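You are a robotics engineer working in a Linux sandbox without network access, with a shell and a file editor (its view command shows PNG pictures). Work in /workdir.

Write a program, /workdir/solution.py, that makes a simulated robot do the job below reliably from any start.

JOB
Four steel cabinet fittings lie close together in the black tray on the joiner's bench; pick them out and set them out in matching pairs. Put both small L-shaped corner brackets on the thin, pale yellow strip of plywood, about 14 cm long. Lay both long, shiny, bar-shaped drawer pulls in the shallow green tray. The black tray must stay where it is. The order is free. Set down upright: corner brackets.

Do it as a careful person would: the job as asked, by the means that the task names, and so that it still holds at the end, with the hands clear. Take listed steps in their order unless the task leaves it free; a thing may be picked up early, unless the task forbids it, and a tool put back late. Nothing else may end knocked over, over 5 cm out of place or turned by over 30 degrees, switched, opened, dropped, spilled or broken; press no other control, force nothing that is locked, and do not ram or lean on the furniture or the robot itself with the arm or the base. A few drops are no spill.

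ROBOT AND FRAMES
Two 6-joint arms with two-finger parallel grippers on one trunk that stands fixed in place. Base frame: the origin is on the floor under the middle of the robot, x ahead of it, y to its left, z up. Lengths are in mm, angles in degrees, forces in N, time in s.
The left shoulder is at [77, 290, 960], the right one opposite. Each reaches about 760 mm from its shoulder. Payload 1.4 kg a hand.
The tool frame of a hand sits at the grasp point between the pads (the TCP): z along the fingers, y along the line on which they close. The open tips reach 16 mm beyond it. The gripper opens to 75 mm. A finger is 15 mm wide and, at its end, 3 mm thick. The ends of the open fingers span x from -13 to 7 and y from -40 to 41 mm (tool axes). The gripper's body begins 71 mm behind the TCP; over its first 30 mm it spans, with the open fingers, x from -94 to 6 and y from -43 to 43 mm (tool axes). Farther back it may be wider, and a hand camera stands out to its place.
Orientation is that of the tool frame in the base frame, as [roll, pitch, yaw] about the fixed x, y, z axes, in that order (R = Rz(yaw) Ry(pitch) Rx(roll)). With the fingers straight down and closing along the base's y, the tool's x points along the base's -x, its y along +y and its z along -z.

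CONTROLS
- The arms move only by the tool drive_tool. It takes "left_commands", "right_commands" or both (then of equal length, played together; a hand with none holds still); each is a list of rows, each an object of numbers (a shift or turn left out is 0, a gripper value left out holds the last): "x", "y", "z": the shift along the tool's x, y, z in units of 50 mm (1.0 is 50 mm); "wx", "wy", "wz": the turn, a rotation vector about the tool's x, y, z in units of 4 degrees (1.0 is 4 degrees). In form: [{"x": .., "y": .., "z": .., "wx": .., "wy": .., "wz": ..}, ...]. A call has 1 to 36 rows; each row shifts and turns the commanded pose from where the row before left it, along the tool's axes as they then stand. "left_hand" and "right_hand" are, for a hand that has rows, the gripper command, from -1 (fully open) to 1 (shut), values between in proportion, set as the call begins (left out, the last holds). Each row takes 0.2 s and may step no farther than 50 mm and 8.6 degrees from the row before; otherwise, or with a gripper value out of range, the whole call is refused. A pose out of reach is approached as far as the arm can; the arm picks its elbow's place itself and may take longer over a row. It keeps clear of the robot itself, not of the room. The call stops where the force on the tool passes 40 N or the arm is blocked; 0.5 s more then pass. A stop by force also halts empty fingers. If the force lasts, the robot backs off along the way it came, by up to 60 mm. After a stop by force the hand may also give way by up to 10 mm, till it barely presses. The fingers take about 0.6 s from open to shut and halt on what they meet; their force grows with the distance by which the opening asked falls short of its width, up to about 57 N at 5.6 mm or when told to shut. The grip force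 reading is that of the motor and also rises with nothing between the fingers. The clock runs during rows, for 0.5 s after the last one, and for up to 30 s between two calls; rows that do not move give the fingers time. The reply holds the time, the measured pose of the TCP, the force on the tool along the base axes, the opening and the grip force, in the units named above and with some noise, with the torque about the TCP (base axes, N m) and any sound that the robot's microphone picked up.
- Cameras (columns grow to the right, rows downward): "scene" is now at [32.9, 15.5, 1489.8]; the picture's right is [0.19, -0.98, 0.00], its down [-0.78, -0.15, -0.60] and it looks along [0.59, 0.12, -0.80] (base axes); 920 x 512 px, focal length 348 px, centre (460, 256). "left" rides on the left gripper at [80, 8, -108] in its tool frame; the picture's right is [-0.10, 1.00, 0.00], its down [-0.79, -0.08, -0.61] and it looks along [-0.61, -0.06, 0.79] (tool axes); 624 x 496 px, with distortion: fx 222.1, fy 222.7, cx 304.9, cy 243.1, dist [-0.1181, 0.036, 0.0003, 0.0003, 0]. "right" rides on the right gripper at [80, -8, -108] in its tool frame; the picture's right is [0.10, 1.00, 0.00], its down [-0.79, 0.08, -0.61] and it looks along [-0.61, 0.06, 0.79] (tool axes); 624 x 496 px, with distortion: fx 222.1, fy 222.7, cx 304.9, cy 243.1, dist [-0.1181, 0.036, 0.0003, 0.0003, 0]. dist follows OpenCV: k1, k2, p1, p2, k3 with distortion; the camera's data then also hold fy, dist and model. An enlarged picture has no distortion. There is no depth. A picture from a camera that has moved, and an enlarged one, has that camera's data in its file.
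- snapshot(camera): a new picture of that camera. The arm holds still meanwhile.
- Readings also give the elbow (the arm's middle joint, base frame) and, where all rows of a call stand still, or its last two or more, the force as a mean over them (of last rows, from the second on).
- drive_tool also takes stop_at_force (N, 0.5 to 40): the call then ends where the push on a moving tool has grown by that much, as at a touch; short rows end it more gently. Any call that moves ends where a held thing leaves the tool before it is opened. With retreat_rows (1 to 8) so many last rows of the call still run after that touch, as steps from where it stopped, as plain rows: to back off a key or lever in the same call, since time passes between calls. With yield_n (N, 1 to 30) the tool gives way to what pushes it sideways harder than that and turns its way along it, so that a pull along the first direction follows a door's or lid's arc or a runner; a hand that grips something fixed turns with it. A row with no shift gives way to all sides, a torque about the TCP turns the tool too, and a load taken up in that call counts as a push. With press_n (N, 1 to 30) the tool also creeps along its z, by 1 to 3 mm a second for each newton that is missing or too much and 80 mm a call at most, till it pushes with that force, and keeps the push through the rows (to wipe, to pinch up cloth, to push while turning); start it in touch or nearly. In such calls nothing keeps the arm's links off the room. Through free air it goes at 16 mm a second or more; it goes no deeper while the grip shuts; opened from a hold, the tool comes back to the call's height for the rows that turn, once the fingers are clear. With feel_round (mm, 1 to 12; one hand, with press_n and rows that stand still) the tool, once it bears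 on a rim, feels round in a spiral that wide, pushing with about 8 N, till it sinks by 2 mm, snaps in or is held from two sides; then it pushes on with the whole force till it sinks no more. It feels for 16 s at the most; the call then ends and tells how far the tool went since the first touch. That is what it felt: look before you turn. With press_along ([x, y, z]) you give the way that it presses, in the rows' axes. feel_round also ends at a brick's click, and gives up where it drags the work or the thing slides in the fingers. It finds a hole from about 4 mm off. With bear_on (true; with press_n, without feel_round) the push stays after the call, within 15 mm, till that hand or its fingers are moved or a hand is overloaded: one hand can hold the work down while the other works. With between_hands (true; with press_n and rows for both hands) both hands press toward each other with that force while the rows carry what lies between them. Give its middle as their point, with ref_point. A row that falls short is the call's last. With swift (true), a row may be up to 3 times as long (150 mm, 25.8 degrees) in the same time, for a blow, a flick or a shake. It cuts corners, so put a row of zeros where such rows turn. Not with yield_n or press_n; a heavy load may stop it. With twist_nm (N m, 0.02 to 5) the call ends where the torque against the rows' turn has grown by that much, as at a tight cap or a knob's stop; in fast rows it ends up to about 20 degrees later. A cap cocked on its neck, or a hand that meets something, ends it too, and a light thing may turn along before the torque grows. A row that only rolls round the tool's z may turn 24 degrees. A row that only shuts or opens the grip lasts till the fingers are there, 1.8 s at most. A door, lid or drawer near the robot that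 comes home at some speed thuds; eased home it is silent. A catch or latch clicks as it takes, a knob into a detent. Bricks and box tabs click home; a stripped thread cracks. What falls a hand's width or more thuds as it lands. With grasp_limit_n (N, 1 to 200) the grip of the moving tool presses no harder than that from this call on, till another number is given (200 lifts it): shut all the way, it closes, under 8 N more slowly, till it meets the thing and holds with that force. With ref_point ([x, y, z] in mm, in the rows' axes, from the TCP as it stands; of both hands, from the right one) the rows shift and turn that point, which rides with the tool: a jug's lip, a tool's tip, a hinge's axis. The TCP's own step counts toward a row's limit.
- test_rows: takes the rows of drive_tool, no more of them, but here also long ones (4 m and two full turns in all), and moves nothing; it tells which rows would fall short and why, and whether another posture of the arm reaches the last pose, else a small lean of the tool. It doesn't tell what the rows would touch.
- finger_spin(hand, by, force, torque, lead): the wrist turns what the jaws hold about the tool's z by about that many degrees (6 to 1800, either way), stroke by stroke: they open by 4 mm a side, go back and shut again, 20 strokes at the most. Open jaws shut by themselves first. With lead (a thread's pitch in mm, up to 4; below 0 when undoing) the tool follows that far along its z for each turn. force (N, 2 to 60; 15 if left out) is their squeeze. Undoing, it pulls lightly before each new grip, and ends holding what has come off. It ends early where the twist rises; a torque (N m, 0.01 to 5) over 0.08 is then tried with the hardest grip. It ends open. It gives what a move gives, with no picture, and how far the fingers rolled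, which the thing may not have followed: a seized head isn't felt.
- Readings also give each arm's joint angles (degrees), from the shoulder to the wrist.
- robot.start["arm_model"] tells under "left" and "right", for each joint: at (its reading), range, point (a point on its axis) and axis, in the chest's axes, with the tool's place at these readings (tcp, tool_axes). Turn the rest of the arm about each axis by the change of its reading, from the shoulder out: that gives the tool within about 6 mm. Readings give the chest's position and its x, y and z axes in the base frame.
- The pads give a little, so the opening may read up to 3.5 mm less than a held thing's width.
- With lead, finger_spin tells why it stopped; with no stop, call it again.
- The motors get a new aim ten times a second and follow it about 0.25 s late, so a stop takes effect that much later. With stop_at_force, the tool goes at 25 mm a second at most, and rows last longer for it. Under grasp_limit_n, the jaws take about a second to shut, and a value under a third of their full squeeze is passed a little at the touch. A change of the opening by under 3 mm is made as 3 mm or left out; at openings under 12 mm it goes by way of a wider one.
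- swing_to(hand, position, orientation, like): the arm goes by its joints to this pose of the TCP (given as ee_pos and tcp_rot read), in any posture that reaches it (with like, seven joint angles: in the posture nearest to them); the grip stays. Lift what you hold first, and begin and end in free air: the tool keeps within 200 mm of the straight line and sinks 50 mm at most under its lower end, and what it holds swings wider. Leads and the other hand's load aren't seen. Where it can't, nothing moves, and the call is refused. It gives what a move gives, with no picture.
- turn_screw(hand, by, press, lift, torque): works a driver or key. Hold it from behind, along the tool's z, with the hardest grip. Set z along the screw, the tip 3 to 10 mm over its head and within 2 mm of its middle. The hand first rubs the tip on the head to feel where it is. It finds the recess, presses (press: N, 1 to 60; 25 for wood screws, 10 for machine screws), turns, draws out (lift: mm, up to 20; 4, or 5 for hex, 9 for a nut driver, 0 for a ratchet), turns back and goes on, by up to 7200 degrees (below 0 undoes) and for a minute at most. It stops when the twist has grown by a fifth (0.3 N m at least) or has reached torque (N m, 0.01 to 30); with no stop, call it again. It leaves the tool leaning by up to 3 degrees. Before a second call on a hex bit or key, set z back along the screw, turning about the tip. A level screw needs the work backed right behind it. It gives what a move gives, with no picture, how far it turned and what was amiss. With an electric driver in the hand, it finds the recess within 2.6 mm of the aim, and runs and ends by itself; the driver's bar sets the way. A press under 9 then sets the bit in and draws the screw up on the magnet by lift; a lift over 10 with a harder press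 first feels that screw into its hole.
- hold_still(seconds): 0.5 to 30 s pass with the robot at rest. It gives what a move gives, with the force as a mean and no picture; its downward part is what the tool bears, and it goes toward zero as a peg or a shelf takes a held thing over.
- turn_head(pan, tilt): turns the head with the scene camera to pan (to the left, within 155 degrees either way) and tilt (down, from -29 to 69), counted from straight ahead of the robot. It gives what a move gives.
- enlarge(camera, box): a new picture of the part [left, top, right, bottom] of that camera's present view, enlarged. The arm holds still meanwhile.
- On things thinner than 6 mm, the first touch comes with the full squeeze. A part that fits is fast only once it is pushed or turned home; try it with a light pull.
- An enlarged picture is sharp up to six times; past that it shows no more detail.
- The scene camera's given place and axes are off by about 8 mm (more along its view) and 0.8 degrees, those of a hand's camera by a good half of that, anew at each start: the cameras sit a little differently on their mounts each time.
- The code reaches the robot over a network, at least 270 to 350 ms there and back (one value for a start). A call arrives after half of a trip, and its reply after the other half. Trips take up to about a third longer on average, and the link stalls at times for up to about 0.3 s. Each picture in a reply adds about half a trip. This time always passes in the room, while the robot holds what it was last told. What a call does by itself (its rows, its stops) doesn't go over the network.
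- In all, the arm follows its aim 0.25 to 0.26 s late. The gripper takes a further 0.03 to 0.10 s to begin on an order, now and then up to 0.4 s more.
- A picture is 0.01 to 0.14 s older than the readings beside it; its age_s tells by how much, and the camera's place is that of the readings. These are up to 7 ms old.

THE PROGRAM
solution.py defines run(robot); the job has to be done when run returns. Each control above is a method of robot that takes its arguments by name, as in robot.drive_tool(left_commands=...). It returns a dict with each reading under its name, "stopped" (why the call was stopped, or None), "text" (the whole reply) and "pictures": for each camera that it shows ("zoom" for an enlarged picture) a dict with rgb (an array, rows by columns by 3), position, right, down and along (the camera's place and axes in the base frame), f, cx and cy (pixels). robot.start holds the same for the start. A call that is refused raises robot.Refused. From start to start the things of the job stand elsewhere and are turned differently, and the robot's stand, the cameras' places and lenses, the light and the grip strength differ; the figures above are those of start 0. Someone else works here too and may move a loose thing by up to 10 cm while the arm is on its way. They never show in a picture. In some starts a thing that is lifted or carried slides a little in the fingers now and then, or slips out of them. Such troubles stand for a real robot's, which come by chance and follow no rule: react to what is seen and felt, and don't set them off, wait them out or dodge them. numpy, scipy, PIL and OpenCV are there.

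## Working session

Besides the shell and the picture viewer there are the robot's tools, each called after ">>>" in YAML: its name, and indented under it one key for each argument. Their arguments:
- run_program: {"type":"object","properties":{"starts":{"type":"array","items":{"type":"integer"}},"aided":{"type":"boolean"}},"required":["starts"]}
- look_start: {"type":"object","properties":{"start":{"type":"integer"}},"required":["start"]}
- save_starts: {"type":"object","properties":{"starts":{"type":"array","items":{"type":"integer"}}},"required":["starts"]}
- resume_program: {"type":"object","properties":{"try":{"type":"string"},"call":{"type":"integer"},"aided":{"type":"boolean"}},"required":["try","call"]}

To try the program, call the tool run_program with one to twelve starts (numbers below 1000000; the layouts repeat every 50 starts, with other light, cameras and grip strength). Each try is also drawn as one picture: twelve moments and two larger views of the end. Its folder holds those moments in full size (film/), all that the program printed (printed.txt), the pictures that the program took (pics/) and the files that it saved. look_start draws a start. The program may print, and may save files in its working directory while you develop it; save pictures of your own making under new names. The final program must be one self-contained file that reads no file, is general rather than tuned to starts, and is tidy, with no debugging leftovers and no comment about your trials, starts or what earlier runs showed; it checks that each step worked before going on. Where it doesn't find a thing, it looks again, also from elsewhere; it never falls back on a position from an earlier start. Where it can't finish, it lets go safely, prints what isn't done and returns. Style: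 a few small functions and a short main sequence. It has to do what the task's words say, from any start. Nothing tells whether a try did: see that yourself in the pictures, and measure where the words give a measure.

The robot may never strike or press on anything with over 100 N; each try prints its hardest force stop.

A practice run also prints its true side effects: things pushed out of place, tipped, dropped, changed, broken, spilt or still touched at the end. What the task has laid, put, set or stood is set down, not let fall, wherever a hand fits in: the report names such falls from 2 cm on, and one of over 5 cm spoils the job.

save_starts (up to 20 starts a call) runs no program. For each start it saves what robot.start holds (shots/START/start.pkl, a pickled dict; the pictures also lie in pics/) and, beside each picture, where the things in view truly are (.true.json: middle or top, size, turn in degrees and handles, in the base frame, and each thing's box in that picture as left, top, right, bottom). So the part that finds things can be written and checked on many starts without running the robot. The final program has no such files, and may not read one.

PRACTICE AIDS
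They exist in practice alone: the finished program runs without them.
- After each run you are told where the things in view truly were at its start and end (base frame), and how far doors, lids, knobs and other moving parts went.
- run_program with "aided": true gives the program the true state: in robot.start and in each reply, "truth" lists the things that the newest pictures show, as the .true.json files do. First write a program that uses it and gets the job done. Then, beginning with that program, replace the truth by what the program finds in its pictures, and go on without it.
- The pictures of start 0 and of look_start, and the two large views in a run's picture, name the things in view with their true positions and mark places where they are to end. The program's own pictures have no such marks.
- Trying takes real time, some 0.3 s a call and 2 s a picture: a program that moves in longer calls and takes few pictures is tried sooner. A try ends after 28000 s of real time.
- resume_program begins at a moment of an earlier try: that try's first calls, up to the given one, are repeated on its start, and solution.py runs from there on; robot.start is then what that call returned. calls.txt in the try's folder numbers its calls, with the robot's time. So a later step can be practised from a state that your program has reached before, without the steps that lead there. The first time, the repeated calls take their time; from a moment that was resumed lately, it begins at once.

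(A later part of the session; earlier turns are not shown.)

```bash
cd /workdir && ls && wc -l src/*.py dev/*.py && cat src/a_vision.py
```

```text
dev
pics
runs
shots
solution.py
src
src_v1
start0
  395 src/a_vision.py
  265 src/b_arm.py
  131 src/c_main.py
   44 dev/base.py
    9 dev/build.py
   17 dev/cl.py
   26 dev/fing.py
   32 dev/kin.py
   19 dev/lag.py
   24 dev/lag2.py
   13 dev/lay.py
   13 dev/lg.py
    8 dev/lk.py
   13 dev/r2.py
   30 dev/reach.py
   20 dev/scan.py
   66 dev/shim.py
   21 dev/summ.py
   27 dev/t1.py
   28 dev/t2.py
   19 dev/t3.py
   26 dev/t4.py
   30 dev/t5.py
   29 dev/t6.py
   11 dev/t7.py
   16 dev/tr.py
   32 dev/tv.py
  102 dev/vis.py
 1466 total
"""Sorts the fittings out of the black tray: brackets onto the strip, pulls into the green tray.

The head camera maps the bench by fitting models of the things to enlarged pictures. The same
fit, on a hand camera's picture, tells where that hand truly is. Units: mm and degrees.
"""
from collections import namedtuple
from functools import cached_property
from itertools import product

import cv2
import numpy as np
from scipy.spatial.transform import Rotation

BENCH = 800.0
WORK_AREA = (260, -360, 820, 360)  # x and y from, x and y to
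DARK, GREEN, YELLOW, PALE = range(4)
X, Y, Z = np.eye(3)
RANDOM = np.random.default_rng(0)

Thing = namedtuple('Thing', 'kind pose')  # pose: x, y, z of its underside, yaw


def tray_walls(height):
    return [((-88, -58, 0), (-81, 58, height)), ((81, -58, 0), (88, 58, height)),
            ((-88, -58, 0), (88, -51, height)), ((-88, 51, 0), (88, 58, height))]


# Each thing as boxes. A fitting's first box runs along x and is where it is pinched.
BOXES = {kind: np.array(boxes, float) for kind, boxes in {
    'black': tray_walls(45),
    'green': tray_walls(30),
    'strip': [((-70, -25, 0), (70, 25, 8))],
    'bracket': [((-16, -1.5, 0), (16, 1.5, 40)), ((-16, 1.5, 0), (16, 38.5, 3))],
    'pull': [((-60, -5.5, 0), (60, 5.5, 10.3)), ((-49, 5.5, 0), (-40, 28.5, 9.4)),
             ((40, 5.5, 0), (49, 28.5, 9.4))],
}.items()}
COLOUR = {'black': DARK, 'green': GREEN, 'strip': YELLOW}
FLOOR = {'black': 4, 'green': 4, 'strip': 8}
# Outline of one open finger as the hand camera sees it: from, to, outward (tool axes).
FINGER_OUTLINE = [((7, 37.5, 16), (-4, 37.5, 16), Z), ((-4, 37.5, 16), (-19, 37.5, -1), Z - X),
                  ((7.5, 40.2, 15), (7.5, 43.8, -8), Y), ((7.5, 37.5, 16), (7.5, 40, 16), Z)]


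class Setback(Exception):
    """A step did not work out."""


# ---------------------------------------------------------------- geometry

def turn(rotvec):
    return Rotation.from_rotvec(rotvec, degrees=True).as_matrix()


def frame(position=(0, 0, 0), axes=np.eye(3)):
    return np.block([[axes, np.reshape(position, (3, 1))], [np.zeros(3), 1]])


def to_world(pose, points):
    c, s = np.cos(np.radians(pose[..., 3])), np.sin(np.radians(pose[..., 3]))
    x, y, z = np.moveaxis(points, -1, 0)
    return np.stack([pose[..., 0] + c * x - s * y, pose[..., 1] + s * x + c * y,
                     pose[..., 2] + z], -1)


def to_local(pose, points):
    return (points - pose[:3]) @ turn(pose[3] * Z)


def displaced(points, steps, pivot):
    """The points under each step, which is a shift and a turn about the pivot."""
    return (points - pivot) @ turn(steps[:, 3:6]).transpose(0, 2, 1) + pivot + steps[:, None, :3]


def hidden(points, eye, thing, margin=-.2):
    """Which points the thing hides from the eye."""
    start = to_local(thing.pose, eye)
    ray = to_local(thing.pose, points)[:, None, None] - start + 1e-9
    hits = (BOXES[thing.kind] + [[-margin], [margin]] - start) / ray
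    enter, leave = hits.min(2).max(2), hits.max(2).min(2)
    return ((enter < leave) & (enter < 1) & (leave > 0)).any(1)


# ---------------------------------------------------------------- edge models

def top_faces(kind):
    """Middle and half size of a fitting's upward faces; a pull's rods are six-sided."""
    for low, high in BOXES[kind]:
        half = (high - low) / 2 * (X + Y)
        yield high - half, np.where((kind == 'pull') & (half < 6), half / 2, half)


def outline(kind, eye):
    """The edges that the eye sees: from, to, a colour, and the way in which that colour fades."""
    if kind == 'fingers':
        for (a, b, out), side in product(FINGER_OUTLINE, (X + Y + Z, X - Y + Z)):
            yield a * side, b * side, DARK, out * side
    elif kind in COLOUR:
        for out in (X, -X, Y, -Y):
            size = np.array([70, 25, 0] if kind == 'strip' else [85, 55, 0])
            half, along = abs(size @ out), (size - 5) * (X + Y - abs(out))
            for offset, z, colour, sign in side_edges(kind, eye @ out - half, eye[2]):
                middle = out * (half + offset) + z * Z
                yield middle - along, middle + along, colour, sign * out
            for corner in (out * half + along * size / (size - 5), out * half - along * size / (size - 5)):
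                side = np.sign(corner) - out
                if kind != 'strip' and (eye - corner) @ side > 20 and (eye - corner) @ out < 0:
                    yield corner + 2 * Z, corner + (BOXES[kind][0, 1, 2] - 12) * Z, COLOUR[kind], out
    else:
        for (middle, half), out in product(top_faces(kind), (X, -X, Y, -Y)):
            along = X + Y - abs(out)
            if half @ along > 6:
                yield middle + half * (out - along), middle + half * (out + along), PALE, out


def side_edges(kind, ahead, height):
    """Edges along one side of a holder, as offset, height, colour and sign, for an eye so placed."""
    top = BOXES[kind][0, 1, 2]
    profile = np.array([(-.3, 0), (-.3, top - .7), (-1, top)] if kind == 'strip' else
                       [(-.3, 0), (3.2, top - 8), (3.2, top - 1.3), (1.6, top)])
    slope = (profile[:, 0] - ahead) / np.maximum(height - profile[:, 1], 1)
    yield *profile[slope.argmax()], COLOUR[kind], 1
    if kind != 'strip' and ahead < -15:
        yield -4.3, top - .5, DARK, 1
    if kind == 'black' and ahead > -15:
        yield -3.6, top, DARK, 1


def edge_points(thing, eye, others=(), spacing=6):
    """Rows of point, unit step across the edge (both in the thing's axes), and colour."""
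    rows, near = [], to_local(thing.pose, eye)
    for a, b, colour, out in outline(thing.kind, near):
        n = int(np.linalg.norm(b - a) / spacing * (4 if thing.kind == 'fingers' else 1)) + 1
        across = np.cross(b - a, a - near)
        across *= np.sign(across @ out) / np.linalg.norm(across)
        rows += [[*(a + (b - a) * (i + .5) / n), *across, colour] for i in range(n)]
    rows = np.reshape(rows, (-1, 7))
    for other in others:
        if other is not thing or thing.kind == 'bracket':
            rows = rows[~hidden(to_world(thing.pose, rows[:, :3]), eye, other)]
    return rows


# ---------------------------------------------------------------- pictures

class View:
    """A picture with its camera, and a map for each colour by which edges are told."""

    def __init__(self, picture, blind=None):
        self.camera = frame(picture['position'], Rotation.from_matrix(
            np.c_[picture['right'], picture['down'], picture['along']]).as_matrix())
        self.focal = np.array([picture['f'], picture.get('fy', picture['f'])])
        self.centre = np.array([picture['cx'], picture['cy']])
        self.dist = picture.get('dist', (0, 0))
        self.rgb = cv2.GaussianBlur(picture['rgb'].astype(np.float32), (0, 0), .8)
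        r, g, b = np.log(self.rgb + 25).transpose(2, 0, 1)
        yellow = (self.rgb[..., :2].min(2) - self.rgb[..., 2]) / np.percentile(self.rgb[..., 1], 80)
        self.maps = np.dstack([-g, 1.5 * np.minimum(g - (r + b) / 2, .3), 2 * yellow, b]).astype(np.float32)
        if blind is not None:
            cv2.fillConvexPoly(self.maps, blind, (np.nan,) * 4)

    @cached_property
    def distances(self):
        """For each colour and each of 16 directions of fading, the distance to the nearest such edge."""
        stack = []
        for values in self.maps.transpose(2, 0, 1):
            du, dv = (np.nan_to_num(cv2.Sobel(values, -1, *d)) * -125 for d in ((1, 0), (0, 1)))
            edge = cv2.Canny(du.astype(np.int16), dv.astype(np.int16), 25, 45, L2gradient=True) > 0
            way = np.arctan2(dv, du) * 8 / np.pi
            for k in range(16):
                free = ~(edge & (abs((way - k + 8) % 16 - 8) < 1))
                distance = cv2.distanceTransform(free.astype(np.uint8), cv2.DIST_L2, 5)
                stack.append(np.pad((np.minimum(distance, 63.75) * 4).astype(np.uint8)[1:-1, 1:-1], 1,
                                    constant_values=255))
        return np.array(stack)

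    @property
    def eye(self):
        return self.camera[:3, 3]

    def pixels(self, points):
        d = (points - self.eye) @ self.camera[:3, :3]
        flat = d[..., :2] / np.maximum(d[..., 2:], 1)
        r2 = (flat ** 2).sum(-1, keepdims=True)
        return flat * (1 + self.dist[0] * r2 + self.dist[1] * r2 ** 2) * self.focal + self.centre

    def read(self, uv, colour):
        """The maps' values at these pixels; nan outside the picture."""
        values = cv2.remap(self.maps, uv.astype(np.float32), None, cv2.INTER_LINEAR,
                           borderValue=(np.nan,) * 4)
        return np.take_along_axis(values, (colour + 0 * uv[..., 0]).astype(int)[..., None], 2)[..., 0]

    def agreement(self, points, beyond, colour, grain):
        """For each set of edge points, how many lie within about grain (mm) of a like edge."""
        uv = self.pixels(points)
        du, dv = np.moveaxis(self.pixels(beyond) - uv, -1, 0)
        layer = colour.astype(int) * 16 + np.round(np.arctan2(dv, du) * 8 / np.pi).astype(int) % 16
        u, v = np.moveaxis(uv.round().clip(0, np.subtract(self.maps.shape[1::-1], 1)).astype(int), -1, 0)
        distance = self.distances[layer, v, u]
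        return ((distance < 255) / (1 + (distance / 4 / grain) ** 2 / (du ** 2 + dv ** 2 + 1e-6))).sum(1)

    def edges(self, uv, normal, colour, reach):
        """How far along each normal the colour falls off most steeply, and a weight for that."""
        way = np.arange(-reach - 1.5, reach + 2, .5)
        values = self.read(uv[:, None] + way[:, None] * normal[:, None], colour[:, None])
        fall = np.nan_to_num(sum(values[:, i:i - 6] - values[:, i + 4:][:, :len(way) - 6]
                                 for i in range(3)) / 3)
        best = np.argmax(fall * (1 - .4 * (way[3:-3] / reach) ** 2), 1)
        inner = np.clip(best, 1, fall.shape[1] - 2)
        a, b, c = (fall[np.arange(len(uv)), inner + d] for d in (-1, 0, 1))
        offset = way[inner + 3] + np.clip((a - c) / np.minimum(a - 2 * b + c, -1e-6), -2, 2) / 4
        return offset, np.minimum(b / .12, 1) * (b > .04) * (best == inner)


def in_batches(score, guesses, grain):
    return np.hstack([score(guesses[i:i + 5000], grain) for i in range(0, len(guesses), 5000)])


def evolve(score, guesses, jitter, grains, size=500):
    """Breeds the best guesses while the score looks ever more closely; gives the winner."""
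    for grain in grains:
        best = guesses[np.argsort(-in_batches(score, guesses, grain))[:size // 10]]
        a, b, c = RANDOM.choice(best, (3, size))
        guesses = np.vstack([best, a + (b - c) / 2 + RANDOM.normal(size=a.shape) * jitter * grain])
    return best[0]


def refine(view, things, slack, camera_slack, pivot):
    """Draws the things' edges onto the picture's by moving the things and the view's camera.

    Slacks are the expected errors, as (mm, degrees); the camera turns about the pivot.
    Gives the things, and for each the share of its edges that was found.
    """
    models = [edge_points(thing, view.eye, things) for thing in things]
    rows, owner = np.vstack(models), np.repeat(range(len(things)), [len(m) for m in models])
    poses = np.array([thing.pose for thing in things], float)
    slack = np.broadcast_to(slack, (len(things), 2))
    scale = np.r_[np.repeat(camera_slack, 3), (slack[:, [0, 0, 0, 1]] * [1, 1, 0, 1]).ravel()]
    x = np.zeros(len(scale))
    probes = np.eye(len(x) + 1, len(x), -1) / 1000

    def project(xs, points):
        steps = xs * scale
        moved = poses + steps[:, 6:].reshape(len(xs), -1, 4)
        return view.pixels(displaced(to_world(moved[:, owner], points), steps, pivot))

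    for reach in (5, 4, 3, 2, 2):
        uv = project(x[None], rows[:, :3])[0]
        normal = project(x[None], rows[:, :3] + rows[:, 3:6])[0] - uv
        normal /= np.linalg.norm(normal, axis=1)[:, None] + 1e-9
        offset, weight = view.edges(uv, normal, rows[:, 6], reach)
        for _ in range(3):
            miss = ((project(x + probes, rows[:, :3]) - uv) * normal).sum(-1) - offset
            slope = (miss[1:] - miss[0]) * 1000
            pull = slope * weight / ((reach / 3) ** 2 + miss[0] ** 2) / 2
            x -= np.linalg.solve(pull @ slope.T + np.eye(len(x)), pull @ miss[0] + x)
    in_view = np.isfinite(view.read(uv[None], DARK)[0])
    found = np.bincount(owner, weight * np.exp(-(miss[0] / 1.5) ** 2), len(things))
    step = x * scale
    shift_camera(view, step, pivot)
    return ([Thing(t.kind, pose) for t, pose in zip(things, poses + step[6:].reshape(-1, 4))],
            found / np.maximum(np.bincount(owner, in_view, len(things)), 20))


def shift_camera(view, step, pivot):
    """Moves the camera so that it sees the world as displaced by the step."""
    world = frame(pivot + step[:3], turn(step[3:6])) @ frame(-pivot)
    view.camera = np.linalg.inv(world) @ view.camera


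def find_camera(view, things, slack, pivot):
    """Moves the view's camera, by about the slack (mm, degrees), till the things lie right."""
    parts = [(thing.pose, edge_points(thing, view.eye, things, 12)) for thing in things]
    points, beyond = (np.vstack([to_world(pose, rows[:, :3] + d * rows[:, 3:6]) for pose, rows in parts])
                      for d in (0, 1))
    colour, spread = np.hstack([rows[:, 6] for _, rows in parts]), np.repeat(slack, 3)

    def score(steps, grain):
        moved = (displaced(p, steps, pivot) for p in (points, beyond))
        return view.agreement(*moved, colour, grain) - ((steps / spread) ** 2).sum(1) / 2

    step = evolve(score, RANDOM.normal(size=(3000, 6)) * spread, spread / slack[0] / 5,
                  np.geomspace(slack[0] / 2, 1, 16))
    shift_camera(view, step, pivot)


def grid(area, step, turns):
    return np.stack(np.meshgrid(np.arange(area[0], area[2], step), np.arange(area[1], area[3], step),
                                BENCH, turns), -1).reshape(-1, 4)


def peaks(scores, poses, apart, count):
    """The best few of the poses, each well apart from those before it."""
    for _ in range(count):
        best = poses[scores.argmax()]
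        yield best
        scores[(np.hypot(*(poses - best)[:, :2].T) < apart)
               & (np.cos(np.radians(poses[:, 3] - best[3])) > .8)] = -np.inf


def find_holder(view, kind, known=()):
    """The likeliest pose of a tray or of the strip in the work area, clear of the known ones."""
    rows = edge_points(Thing(kind, np.zeros(4)), 1e5 * Z, spacing=30)

    def rough(poses, grain):
        points, beyond = (to_world(poses[:, None], rows[:, :3] + d * rows[:, 3:6]) for d in (0, 1))
        outer = abs(rows[:, :2] / BOXES[kind].max((0, 1))[:2]).max(1) > .96
        facing = outer & (((view.eye - points) * (beyond - points)).sum(-1) > 60)
        points[facing, 2] = beyond[facing, 2] = BENCH
        return view.agreement(points, beyond, rows[:, 6], grain)

    def polished(pose):
        edges = edge_points(Thing(kind, pose), view.eye, known, 12)

        def score(poses, grain):
            sides = (to_world(poses[:, None], edges[:, :3] + d * edges[:, 3:6]) for d in (0, 1))
            return view.agreement(*sides, edges[:, 6], grain)

        pose = evolve(score, pose + RANDOM.normal(size=(1000, 4)) * [7, 7, 0, 5],
                      np.array([.3, .3, 0, .2]), (4, 3, 2.5, 2, 2))
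        return score(pose[None], 2)[0], Thing(kind, pose)

    poses = grid(WORK_AREA, 12, np.arange(-90, 90, 10))
    for other in known:
        poses = poses[np.hypot(*(poses - other.pose)[:, :2].T) > 70]
    return max(map(polished, peaks(in_batches(rough, poses, 7), poses, 28, 4)), key=lambda found: found[0])[1]


def corners(kind):
    return np.array([list(product(*box.T)) for box in BOXES[kind]])


def silhouette(view, pose, points):
    hull = cv2.convexHull(view.pixels(to_world(pose, points)).astype(np.int32))
    return cv2.fillConvexPoly(np.zeros(view.rgb.shape[:2], np.uint8), hull, 1) > 0


def sheen(view, holder):
    """For each pixel, how much it looks like steel that faces upward; 0 off the holder."""
    green, blue = view.rgb[..., 1], view.rgb[..., 2]
    pale = (blue - 2 * np.maximum(green - blue - 20, 0)) / np.percentile(blue, 85)
    half = (69, 24) if holder.kind == 'strip' else (80, 50)
    mouth = np.array(list(product(*np.outer(half, (-1, 1)), BOXES[holder.kind][0, 1, 2:])))
    return np.clip((pale - .7) * 3, -1, 1.5) * silhouette(view, holder.pose, mouth)


def find_fitting(view, evidence, kind, holder):
    """The likeliest fitting of that kind on the holder, and the area that speaks for it."""
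    maps = {0: evidence, 1: cv2.dilate(evidence, np.ones((9, 9)))}

    def scorer(pose, spacing):
        points = []
        for middle, half in top_faces(kind):
            counts = (2 * half[:2] // spacing + 1).astype(int)
            points += [(*(middle + half * (u, v, 0)), 4 * half[0] * half[1] / counts.prod())
                       for u, v in product(*((2 * np.arange(n) + 1) / n - 1 for n in counts))]
        points = np.array(points)
        points = points[~hidden(to_world(pose, points[:, :3]), view.eye, Thing(kind, pose))]

        def score(poses, grain):
            uv = view.pixels(to_world(poses[:, None], points[:, :3])).astype(np.float32)
            return cv2.remap(maps[grain > 2], uv, None, cv2.INTER_LINEAR) @ points[:, 3]
        return score

    def polished(pose):
        for scatter, grains in ((3, (3, 2, 2)), (1, (1, .7, .5))):
            pose = evolve(scorer(pose, 2), pose + RANDOM.normal(size=(200, 4)) * scatter * (1, 1, 0, 1.5),
                          np.array([.3, .3, 0, .3]), grains, 200)
        return scorer(pose, 2)(pose[None], 1)[0], Thing(kind, pose)

    poses, scores = [], []
    for yaw in np.arange(0, 360, 10):
        local = grid((-90, -60, 90, 60), 4, yaw)
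        reach = abs(to_world(local[:, None], corners(kind).reshape(-1, 3))[..., :2])
        local = local[(reach < {'strip': (80, 40)}.get(holder.kind, (85, 55))).all((1, 2))]
        if len(local):
            poses.append(np.c_[to_world(holder.pose, local[:, :3] * (X + Y) + FLOOR[holder.kind] * Z),
                               local[:, 3] + holder.pose[3]])
            scores.append(scorer(poses[-1].mean(0), 4)(poses[-1], 3))
    return max(map(polished, peaks(np.hstack(scores), np.vstack(poses), 10, 5)), key=lambda found: found[0])


def find_fittings(view, holder, things):
    """All the fittings on the holder. Each one that is found is blotted out of the evidence."""
    evidence, fittings = sheen(view, holder).astype(np.float32), []
    for _ in range(4):
        area, fitting = max((find_fitting(view, evidence, kind, holder) for kind in ('pull', 'bracket')),
                            key=lambda found: found[0])
        SCORES.append(area)  # DEV
        if area < 100:
            break
        fittings.append(fitting)
        for box in corners(fitting.kind):
            evidence[silhouette(view, fitting.pose, box + 1.5 * np.sign(box - box.mean(0)))] = 0
    return fittings
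SCORES = []  # DEV
```

```bash
cd /workdir && cat src/b_arm.py
```

```text
from a_vision import *  # DEV


# ---------------------------------------------------------------- arms

DOWN = np.diag([-1., 1., -1.])
PARKED = {'left': frame((300, 400, 1000), DOWN), 'right': frame((300, -400, 1000), DOWN)}
GRIPPER_IN_PICTURE = np.array([(260, 200), (350, 200), (520, 496), (90, 496)])
LEAST_ELBOW = 28  # the arm is at full stretch not far below this
PLAY = 2.0  # how far the arm trails its command when it turns from sinking to rising


def raised(pose, height):
    return frame(height * Z) @ pose


def rows_between(start, goal, pace):
    """Rows for drive_tool along the straight way, at most pace mm each, and one to settle."""
    step = np.linalg.inv(start) @ goal
    shift, rotvec = step[:3, 3], Rotation.from_matrix(step[:3, :3]).as_rotvec(degrees=True)
    n = min(int(max(np.linalg.norm(shift) / pace, np.linalg.norm(rotvec) * 5 / pace)) + 1, 34)
    return [dict(zip(('x', 'y', 'z', 'wx', 'wy', 'wz'),
                     [*(shift @ turn(rotvec * i / n) / n / 50).tolist(), *(rotvec / n / 4).tolist()]))
            for i in range(n)] + [{}]


class Arm:
    """One arm, commanded in the frame of the map. Its readings are corrected by looking."""

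    def __init__(self, robot, side):
        self.robot, self.side, self.reply = robot, side, robot.start
        self.fix = np.eye(4)  # from the tool as it is read to the tool as it is
        self.mount = np.linalg.inv(self.reading) @ View(robot.start['pictures'][side]).camera
        self.lens = self.mount  # the hand camera's true mount, once it is measured
        self.located = False
        self.load = None  # the kind of fitting held, and the tool's pose in its frame

    @property
    def reading(self):
        axes = Rotation.from_euler('xyz', self.reply[self.side + '_tcp_rot'], degrees=True)
        return frame(self.reply[self.side + '_ee_pos'], axes.as_matrix())

    @property
    def pose(self):
        return self.reading @ self.fix

    @property
    def opening(self):
        return self.reply[self.side + '_grip_width']

    def elbow_angles(self, poses):
        """The elbow's angle at each of the poses; nan where the arm does not reach."""
        model = self.robot.start['arm_model'][self.side]
        chest = frame(self.reply['chest position'], np.transpose(self.reply['chest axes']))
        goals = np.linalg.inv(chest) @ poses @ np.linalg.inv(self.fix)
        at, axis, point, limits = (np.delete(model[key], 2, 0) for key in ('at', 'axis', 'point', 'range'))
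        low, high = limits[:, 0] + 5, limits[:, 1] - 5
        low[2] = LEAST_ELBOW
        angles = np.tile([15., 45, 60, 50, 90, 0], (len(poses), 1))
        for _ in range(20):
            axes, origin, joints = np.eye(3), np.zeros((len(poses), 3)), []
            for j in range(6):
                a, o = axes @ axis[j] + 0 * origin, axes @ point[j] + origin
                swing = turn(a * (angles[:, j] - at[j])[:, None])
                axes, origin = swing @ axes, np.einsum('nij,nj->ni', swing, origin - o) + o
                joints.append((a, o))
            tcp, tool = axes @ model['tcp'] + origin, np.transpose(model['tool_axes'])
            twist = Rotation.from_matrix(goals[:, :3, :3] @ (axes @ tool).transpose(0, 2, 1))
            miss = np.c_[goals[:, :3, 3] - tcp, 200 * twist.as_rotvec()]
            slope = np.stack([np.c_[np.cross(a, tcp - o), 200 * a] for a, o in joints], 1)
            step = np.linalg.solve(slope @ slope.transpose(0, 2, 1) + 50 * np.eye(6), slope @ miss[..., None])
            angles = (angles + np.degrees(step[..., 0]).clip(-20, 20)).clip(low, high)
        return np.where(abs(miss).max(1) < 1, angles[:, 2], np.nan)

    def command(self, rows, **options):
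        try:
            self.reply = self.robot.drive_tool(**{self.side + '_commands': rows}, **options)
        except self.robot.Refused as refusal:
            raise Setback(f'a move was refused: {refusal}') from refusal
        return self.reply['stopped']

    def drive(self, pose, pace=35, **options):
        """One straight move; tells why it was stopped, if it was."""
        return self.command(rows_between(self.reading, pose @ np.linalg.inv(self.fix), pace), **options)

    def move(self, pose, pace=35, within=(25, 25, 25)):
        """Goes to the pose, and makes up for friction till the tool is that near (x, y, z)."""
        for _ in range(6):
            stopped = self.drive(pose, pace)
            if stopped:
                raise Setback(f'the {self.side} arm was stopped: {stopped}')
            if (abs(self.pose - pose)[:3, 3] < within).all():
                break

    def lower(self, pose):
        """Goes straight down to the pose, or till it bears on something; gives the height left."""
        for _ in range(8):
            before, left = self.pose, (self.pose - pose)[2, 3]
            goal = raised(pose, max(left - 16, 0)) if left > 7 else raised(before, -left - 1)
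            stopped = self.drive(goal, 6, stop_at_force=18)
            push = self.reply[self.side + '_contact_force'][2]
            if push > 5 and (stopped or (before - self.pose)[2, 3] < min(left / 2, 5)):
                self.drive(raised(self.pose, min(2 * (push - 3), 15)), 8)
                break
            if (self.pose - pose)[2, 3] < 1.5:
                break
        return (self.pose - pose)[2, 3]

    def lift(self, height):
        """Rises straight up. It first takes up the joints' play, which would swing the tool back."""
        start = self.pose
        pivot = 60 * Z + self.reply['chest position'] + self.robot.start['arm_model'][self.side]['point'][1]
        axis = np.cross(start[:3, 3] - pivot, Z)
        self.drive(frame(pivot, turn(PLAY * axis / np.linalg.norm(axis))) @ frame(-pivot) @ start, 12)
        for share in (.2, .5):
            self.move(raised(start, height * share), 8)
        self.move(raised(start, height), 10, within=(25, 25, 6))

    def park(self):
        """Rises and moves out of the head camera's way."""
        if abs(self.reading - PARKED[self.side])[:3, 3].max() > 30:
            self.fix, self.located = np.eye(4), False
            if self.pose[2, 3] < BENCH + 150:
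                self.move(raised(self.pose, 30) @ frame(-30 * Z))
            self.move(PARKED[self.side])

    def grip(self, opening):
        self.command([{}] * 5, **{self.side + '_hand': float(1 - opening / 37.5)})

    def measure_lens(self):
        """Finds the hand camera's true mount from where it sees the open fingers.

        The fingers stay dark in every picture, while each part of the ground is bright in some.
        """
        self.grip(75)
        pictures = []
        for share in (.35, .65, 1):
            self.move(frame(PARKED[self.side][:3, 3] * (1, share, 1), DOWN))
            pictures.append(self.robot.enlarge(camera=self.side, box=[210, 160, 400, 310])['pictures']['zoom'])
        view = View({**pictures[0], 'rgb': np.max([picture['rgb'] for picture in pictures], 0)})
        view.camera, fingers = self.mount, [Thing('fingers', np.zeros(4))]
        find_camera(view, fingers, (5, .15), view.eye)
        share = refine(view, fingers, (0, 0), (5, .15), view.eye)[1][0]
        print('lens', share.round(2), (view.eye - self.mount[:3, 3]).round(1))  # DEV
        if share > .6:
            self.lens = frame(view.eye, self.mount[:3, :3])

    def look(self, things, focus):
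        """Corrects the readings by the hand camera; gives the share found of each thing's edges."""
        picture = self.robot.snapshot(camera=self.side)['pictures'][self.side]
        view = View(picture, GRIPPER_IN_PICTURE)
        view.camera, pivot = self.pose @ self.lens, self.pose[:3, 3]
        for slack in ((7, 2), (4, 1)) if self.located else ((12, 3), (5, 1.5)):
            find_camera(view, things, slack, pivot)
        trust = [np.hypot(*(thing.pose[:2] - focus[:2])) / 120 + .4 for thing in things]
        shares = refine(view, things, np.outer(trust, (1, .4)), (4, 1.5), pivot)[1]
        self.fix = np.linalg.inv(self.reading) @ view.camera @ np.linalg.inv(self.lens)
        self.located = True
        return shares


# ---------------------------------------------------------------- planning

GOAL = {'bracket': 'strip', 'pull': 'green'}
THICKNESS = {'bracket': 3, 'pull': 11}
CARRY_HEIGHT = BENCH + 62  # of the lowest point of fingers and load; clears the black tray

Grasp = namedtuple('Grasp', 'cost pick hold opening')


def hand_points(opening):
    """Points on the outside of the fingers, the gripper's body and its camera (tool axes)."""
    z = np.arange(16, -56, -4.)
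    flank = opening / 2 + np.interp(z, (-55, -22, -8, 16), (22, 11, 6.3, 2.7))
    fingers = [np.c_[x + 0 * z, side * y + 0 * z, z] for side in (-1, 1)
               for x, y in ((7, flank), (7, opening / 2), (z - 20, opening / 2 + 3))]
    rest = [*product((6, 30), (-43, 0, 43), (-101,)), *product((6,), (-43, 0, 43), (-71,)),
            *product((50, 70, 92), (-20, 0, 20), (-96, -120))]
    return np.vstack([*fingers, rest])


def clearance(poses, points, things):
    """For each pose, how near the points that ride on it come to the things."""
    world = points @ poses[:, :3, :3].transpose(0, 2, 1) + poses[:, None, :3, 3]
    least = np.where(points[:, 2] < -60, world[..., 2] - BENCH - 8, 99).min(1)
    for thing in things:
        local = to_local(thing.pose, world)
        for low, high in BOXES[thing.kind] if thing.kind != 'strip' else ():
            gap = np.linalg.norm(np.maximum(np.maximum(low - local, local - high), 0), axis=2)
            least = np.minimum(least, gap.min(1))
    return least


def frame_of(pose):
    return frame(pose[:3], turn(pose[3] * Z))


def pinches(kind):
    """Ways to pinch a fitting: cost, the tool as it takes it, and the tool as it holds it.

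    The tool tilts forward along the pinched part. To reach farther it may also lean across a
    bracket, which then swings into line with the pads.
    """
    tilts, leans, spots = {'bracket': (range(15, 46, 5), range(-24, 25, 4), ((0, 21), (5, 21), (5, 26))),
                           'pull': (range(10, 47, 4), (0,), ((-3, .5), (-12, .5), (-21, .5)))}[kind]
    for flip, tilt, lean, (rank, (along, height)) in product((0, 180), tilts, leans, enumerate(spots)):
        low_corner = frame((along, 0, height), turn(-tilt * Y) @ DOWN)
        hold = frame(axes=turn(flip * Z)) @ low_corner @ frame((-7, 0, -16))
        swing = frame(33 * Z, turn(lean * X)) @ frame(-33 * Z)
        yield abs(tilt - 27) / 8 + abs(lean) / 4 + rank, swing @ hold, hold


def resting_places(kind, things):
    """Free poses for a fitting on its holder, each with a cost."""
    holder = next(thing for thing in things if thing.kind == GOAL[kind])
    if kind == 'bracket':
        spots = [(1.5 * (yaw % 180 == 0) + abs(abs(x) - 33) / 4,
                  (x, 0, 8) - 18.5 * turn(yaw * Z) @ Y, yaw)
                 for x, yaw in product((-45, -33, -15, 15, 33, 45), range(0, 360, 90))]
    else:
        spots = [(abs(x) / 6, turn(yaw * Z) @ (x, y, 4), yaw)
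                 for x, y, yaw in product((-10, 0, 10), (-27, 15), (0, 180))]
    corners = np.array([p for box in BOXES[kind] for p in product(*np.linspace(*box, 4).T)])
    others = [thing for thing in things if thing.kind in GOAL]
    for cost, point, yaw in spots:
        pose = np.r_[to_world(holder.pose, point), holder.pose[3] + yaw]
        if clearance(frame_of(pose)[None], corners, others)[0] > 4:
            yield cost, pose


def stretch(arm, poses):
    """What it costs the arm to reach each pose and the air above it; inf where it cannot."""
    elbow = arm.elbow_angles(raised(poses, 60))
    return np.nan_to_num(np.maximum(45 - elbow, 0) / 6, nan=np.inf)


def squeeze(room):
    """What it costs to have so little room to spare; inf where there is none."""
    return np.where(room > .5, np.maximum(10 - room, 0) ** 2 / 10, np.inf)


def best_places(arm, kind, holds, things):
    """For each hold, the cost of the best place to set the fitting down, and the tool's pose there."""
    places = list(resting_places(kind, things))
    if not places:
        raise Setback(f'no room is left for a {kind}')
    poses = np.array([frame_of(pose) @ holds for _, pose in places])
    flat, hand = poses.reshape(-1, 4, 4), hand_points(THICKNESS[kind] + 10)
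    costs = (stretch(arm, flat) + squeeze(clearance(flat, hand, things))).reshape(len(places), -1)
    costs += [[cost] for cost, _ in places]
    return costs.min(0), poses[costs.argmin(0), range(len(holds))]


def best_grasp(arm, fitting, things):
    """The arm's best way to take the fitting so that it can also set it down."""
    others = [thing for thing in things if thing is not fitting]
    costs, picks, holds = map(np.array, zip(*pinches(fitting.kind)))
    picks, openings = frame_of(fitting.pose) @ picks, THICKNESS[fitting.kind] + np.arange(10, 29, 2)
    room = np.transpose([clearance(picks, hand_points(opening), things) for opening in openings])
    costs = costs + stretch(arm, picks) + squeeze(room.max(1))
    if np.isfinite(costs).any():
        unique, index = np.unique(holds, axis=0, return_inverse=True)
        costs += best_places(arm, fitting.kind, unique, others)[0][index.ravel()]
    best = costs.argmin()
    return Grasp(costs[best], picks[best], holds[best], openings[room[best].argmax()])
```

```bash
cd /workdir && cat src/c_main.py && cat dev/shim.py && cat dev/build.py
```

```text
from b_arm import *  # DEV


# ---------------------------------------------------------------- survey

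def head_view(robot, overview, area):
    """An enlarged picture of an area of the bench, through the overview's camera."""
    corners = overview.pixels(np.array(list(product(area[::2], area[1::2], (BENCH, BENCH + 45)))))
    box = np.r_[corners.min(0).clip(0), np.minimum(corners.max(0), overview.rgb.shape[1::-1])]
    view = View(robot.enlarge(camera='scene', box=box.astype(int).tolist())['pictures']['zoom'])
    view.camera = overview.camera
    return view


def survey(robot, arms, overview):
    """Parks the arms and maps the holders and the fittings."""
    for arm in arms:
        arm.park()
    wide, things = head_view(robot, overview, WORK_AREA), []
    for kind in ('green', 'black', 'strip'):
        things, shares = refine(wide, things + [find_holder(wide, kind, things)], (30, 5), (14, .8), wide.eye)
        if shares[-1] < .5:
            raise Setback(f'the {kind} holder is not in sight')
    overview.camera, fittings = wide.camera, []
    for i, holder in enumerate(things):
        x, y = holder.pose[:2]
        close = head_view(robot, overview, (x - 95, y - 95, x + 95, y + 95))
        things[i] = refine(close, things, (2, 1), (4, .2), close.eye)[0][i]
        fittings += find_fittings(close, things[i], things)
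    return things + fittings


def holder_of(fitting, things):
    """The kind of holder that the fitting's middle lies on, if any."""
    middle = to_world(fitting.pose, BOXES[fitting.kind].mean((0, 1)))
    for thing in things:
        if thing.kind in COLOUR and (abs(to_local(thing.pose, middle)) < BOXES[thing.kind].max((0, 1)))[:2].all():
            return thing.kind


# ---------------------------------------------------------------- steps

def above(pose, load, height):
    """The pose raised till the lowest of these points of the tool is at that height."""
    return raised(pose, height - (load @ pose[2, :3] + pose[2, 3]).min())


def check_sight(arm, things, focus, kind):
    shares = arm.look(things, focus)
    if shares[[thing.kind for thing in things].index(kind)] < .4:
        raise Setback(f'the {kind} holder is not where it was')


def check_grip(arm):
    kind = arm.load[0]
    if not THICKNESS[kind] * .4 < arm.opening < THICKNESS[kind] + 2.5:
        raise Setback(f'the {kind} is not in the grip ({arm.opening} mm)')


def pick_up(arm, fitting, things):
    """Takes the fitting and lifts it clear."""
    tips, holder = hand_points(0)[:1], holder_of(fitting, things) or 'black'
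    grasp = best_grasp(arm, fitting, things)
    if grasp.cost == np.inf:
        raise Setback(f'the {fitting.kind} is out of reach')
    arm.move(above(grasp.pick, tips, CARRY_HEIGHT + 40) @ frame(-40 * Z))
    arm.move(above(grasp.pick, tips, CARRY_HEIGHT + 15) @ frame(-10 * Z), within=(6, 6, 10))
    check_sight(arm, things, fitting.pose, holder)
    grasp = min(best_grasp(arm, fitting, things), grasp._replace(cost=99), key=lambda grasp: grasp.cost)
    arm.grip(grasp.opening)
    arm.move(above(grasp.pick, tips, CARRY_HEIGHT), 15, within=(3, 3, 6))
    check_sight(arm, things, fitting.pose, holder)
    arm.move(above(grasp.pick, tips, CARRY_HEIGHT - 8), 10, within=(2, 2, 6))
    left = arm.lower(grasp.pick)
    note('down', arm, grasp.pick, False)  # DEV
    if left > 7:
        arm.lift(30)
        raise Setback(f'the fingers met something above the {fitting.kind}')
    arm.grip(0)
    slip = to_local(fitting.pose, arm.pose[:3, 3]) - to_local(fitting.pose, grasp.pick[:3, 3])
    arm.load = fitting.kind, frame(slip * (1, 0, 1)) @ grasp.hold
    note('shut', arm, grasp.pick, False)  # DEV
    check_grip(arm)
    arm.lift(CARRY_HEIGHT - fitting.pose[2])
    note('lifted', arm, grasp.pick)  # DEV
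    check_grip(arm)


def set_down(arm, things):
    kind, hold = arm.load
    for height, within in ((CARRY_HEIGHT + 5, (8, 8, 10)), (BENCH + 45, (3, 3, 6))):
        _, (pose,) = best_places(arm, kind, hold[None], things)
        rest = (pose @ np.linalg.inv(hold))[:3, 3]
        arm.move(raised(pose, height - rest[2]), 25, within)
        check_grip(arm)
        check_sight(arm, things, rest, GOAL[kind])
    arm.move(raised(pose, 30), 10, within=(2, 2, 6))
    arm.lower(raised(pose, -1))
    note('placed', arm, pose, False)  # DEV
    arm.grip(THICKNESS[kind] + 11)
    arm.load = None
    note('opened', arm, pose, False)  # DEV
    arm.lift(CARRY_HEIGHT - rest[2])


def run(robot):
    arms = [Arm(robot, side) for side in PARKED]
    robot.turn_head(pan=0, tilt=54)
    arms[0].grip(0); print('empty', arms[0].opening)  # DEV
    for arm in arms:
        arm.measure_lens()
    overview = robot.snapshot(camera='scene')['pictures']['scene']
    for _ in range(8):
        try:
            things = survey(robot, arms, View(overview))
            todo = [t for t in things if t.kind in GOAL and holder_of(t, things) != GOAL[t.kind]]
            arm = next((arm for arm in arms if arm.load), None)
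            if not arm:
                if not todo:
                    return
                arm, fitting = min(product(arms, todo), key=lambda job: best_grasp(*job, things).cost)
                print(arm.side, fitting.kind, fitting.pose.round())  # DEV
                pick_up(arm, fitting, things)
                things = [t for t in things if t is not fitting]
            set_down(arm, things)
        except Setback as setback:
            print(setback)
            for arm in arms:
                if arm.load and not THICKNESS[arm.load[0]] * .4 < arm.opening < THICKNESS[arm.load[0]] + 2.5:
                    arm.grip(arm.opening + 14)
                    arm.load = None
# ---- dev shim
import pickle, traceback, time as _time
LOG = []
TRUTH = {}
NAMES = {'screw tray': 'black', 'kit tray': 'green', 'plywood shim': 'strip', 'corner bracket': 'bracket', 'steel drawer pull': 'pull'}
def _true_things(tr):
    out = []
    for t in tr:
        k = NAMES.get(t['name'])
        if not k: continue
        c = np.array(t.get('centre', t.get('top')), float); yaw = t['yaw']
        if k in COLOUR:
            if not any(o.kind == k for o in out): out.append(Thing(k, np.array([c[0], c[1], 800, yaw])))
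        elif k == 'pull': out.append(Thing(k, np.r_[c + turn(yaw * Z) @ [0, -11.5, -5], yaw]))
        else: out.append(Thing(k, np.r_[c + turn(yaw * Z) @ [-18.5, 0, -20], yaw - 90]))
    return out
class Spy:
    def __init__(s, robot):
        s.robot, s.start, s.Refused, s.n = robot, robot.start, robot.Refused, 0
        s.keep('start', {}, robot.start)
    def keep(s, name, kw, r):
        q = dict(r); q['pictures'] = {k: {a: b for a, b in p.items() if a != 'rgb'} for k, p in r.get('pictures', {}).items()}
        LOG.append(dict(call=name, kw=kw, r=q, n=s.n)); s.n += 1
        if r.get('truth') and q['pictures']:
            TRUTH['now'] = _true_things(r['truth'])
            TRUTH.update({t.kind: t for t in TRUTH['now'] if t.kind in COLOUR})
            if name == 'enlarge' and kw['camera'] == 'scene' and kw['box'][2] - kw['box'][0] > 250: TRUTH['scene'] = TRUTH['now']
    def __getattr__(s, name):
        def call(**kw):
            r = getattr(s.robot, name)(**kw); s.keep(name, kw, r); return r
        return call
def note(tag, arm, pose, snap=True):
    e = arm.pose - pose
    LOG.append(dict(call='note', tag=tag, side=arm.side, pose=arm.pose, goal=pose, fix=arm.fix, lens=arm.lens))
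    if VERBOSE > 1: print(' ', tag, e[:3, 3].round(1), 'w', arm.opening, 'F', arm.reply[arm.side + '_contact_force'], 'e', arm.reply[arm.side + '_joint angles'][3], arm.reply['stopped'] or '')
    if SNAPS and snap: arm.robot.snapshot(camera=arm.side)
_look = Arm.look
def _spy_look(self, things, focus):
    before = self.pose; sh = _look(self, things, focus)
    LOG.append(dict(call='look', side=self.side, things=[tuple(t) for t in things], focus=focus, before=before, after=self.pose, fix=self.fix, lens=self.lens, shares=sh))
    if VERBOSE > 2: print('  look', (self.pose - before)[:3, 3].round(1), sh.round(2))
    return sh
Arm.look = _spy_look
_survey = survey
def survey(*a):
    th = _survey(*a); LOG.append(dict(call='survey', things=[tuple(t) for t in th])); return th
if USE_TRUTH:
    def find_fittings(view, holder, things):
        LOG.append(dict(call='close', camera=view.camera, holder=tuple(holder), things=[tuple(t) for t in things]))
        true = [TRUTH[k] for k in COLOUR if k in TRUTH]
        if 'black' not in TRUTH:
            x = sorted(tuple(t.pose) for t in TRUTH['scene'] if t.kind == 'bracket')[0]
            TRUTH['black'] = Thing('black', np.array([x[0] + 62.5, x[1] + 33, 800, 0])); true.append(TRUTH['black'])
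        h, out = TRUTH[holder.kind].pose, []
        dyaw = (holder.pose[3] - h[3] + 90) % 180 - 90
        for t in TRUTH['scene']:
            if t.kind in GOAL and t.pose[2] < 850 and t.pose[2] > 780 and (holder_of(t, true) or 'black') == holder.kind:
                out.append(Thing(t.kind, np.r_[holder.pose[:3] + turn(dyaw * Z) @ (t.pose[:3] - h[:3]), t.pose[3] + dyaw]))
        return out
_run = run
def run(robot):
    t0 = _time.process_time()
    try: _run(Spy(robot))
    except Exception: print(traceback.format_exc()[-900:])
    finally:
        pickle.dump(LOG, open('log.pkl', 'wb')); print('cpu %.0f s' % (_time.process_time() - t0))
import sys,glob
opts=dict(VERBOSE=1,SNAPS=0,USE_TRUTH=0); opts.update({a.split('=')[0]:int(a.split('=')[1]) for a in sys.argv[1:] if '=' in a})
final='final' in sys.argv
out=''
for f in sorted(glob.glob('/workdir/src/*.py')):
    L=[l for l in open(f) if not (l.rstrip().endswith('# DEV') and (final or l.startswith('from ')))]
    out+=('\n\n' if out else '')+''.join(L).strip('\n')+'\n'
if not final: out+='\n'+''.join(f'{k} = {v}\n' for k,v in opts.items())+open('/workdir/dev/shim.py').read()
open('/workdir/solution.py','w').write(out); compile(out,'solution.py','exec'); print(out.count('\n'),'lines')
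```

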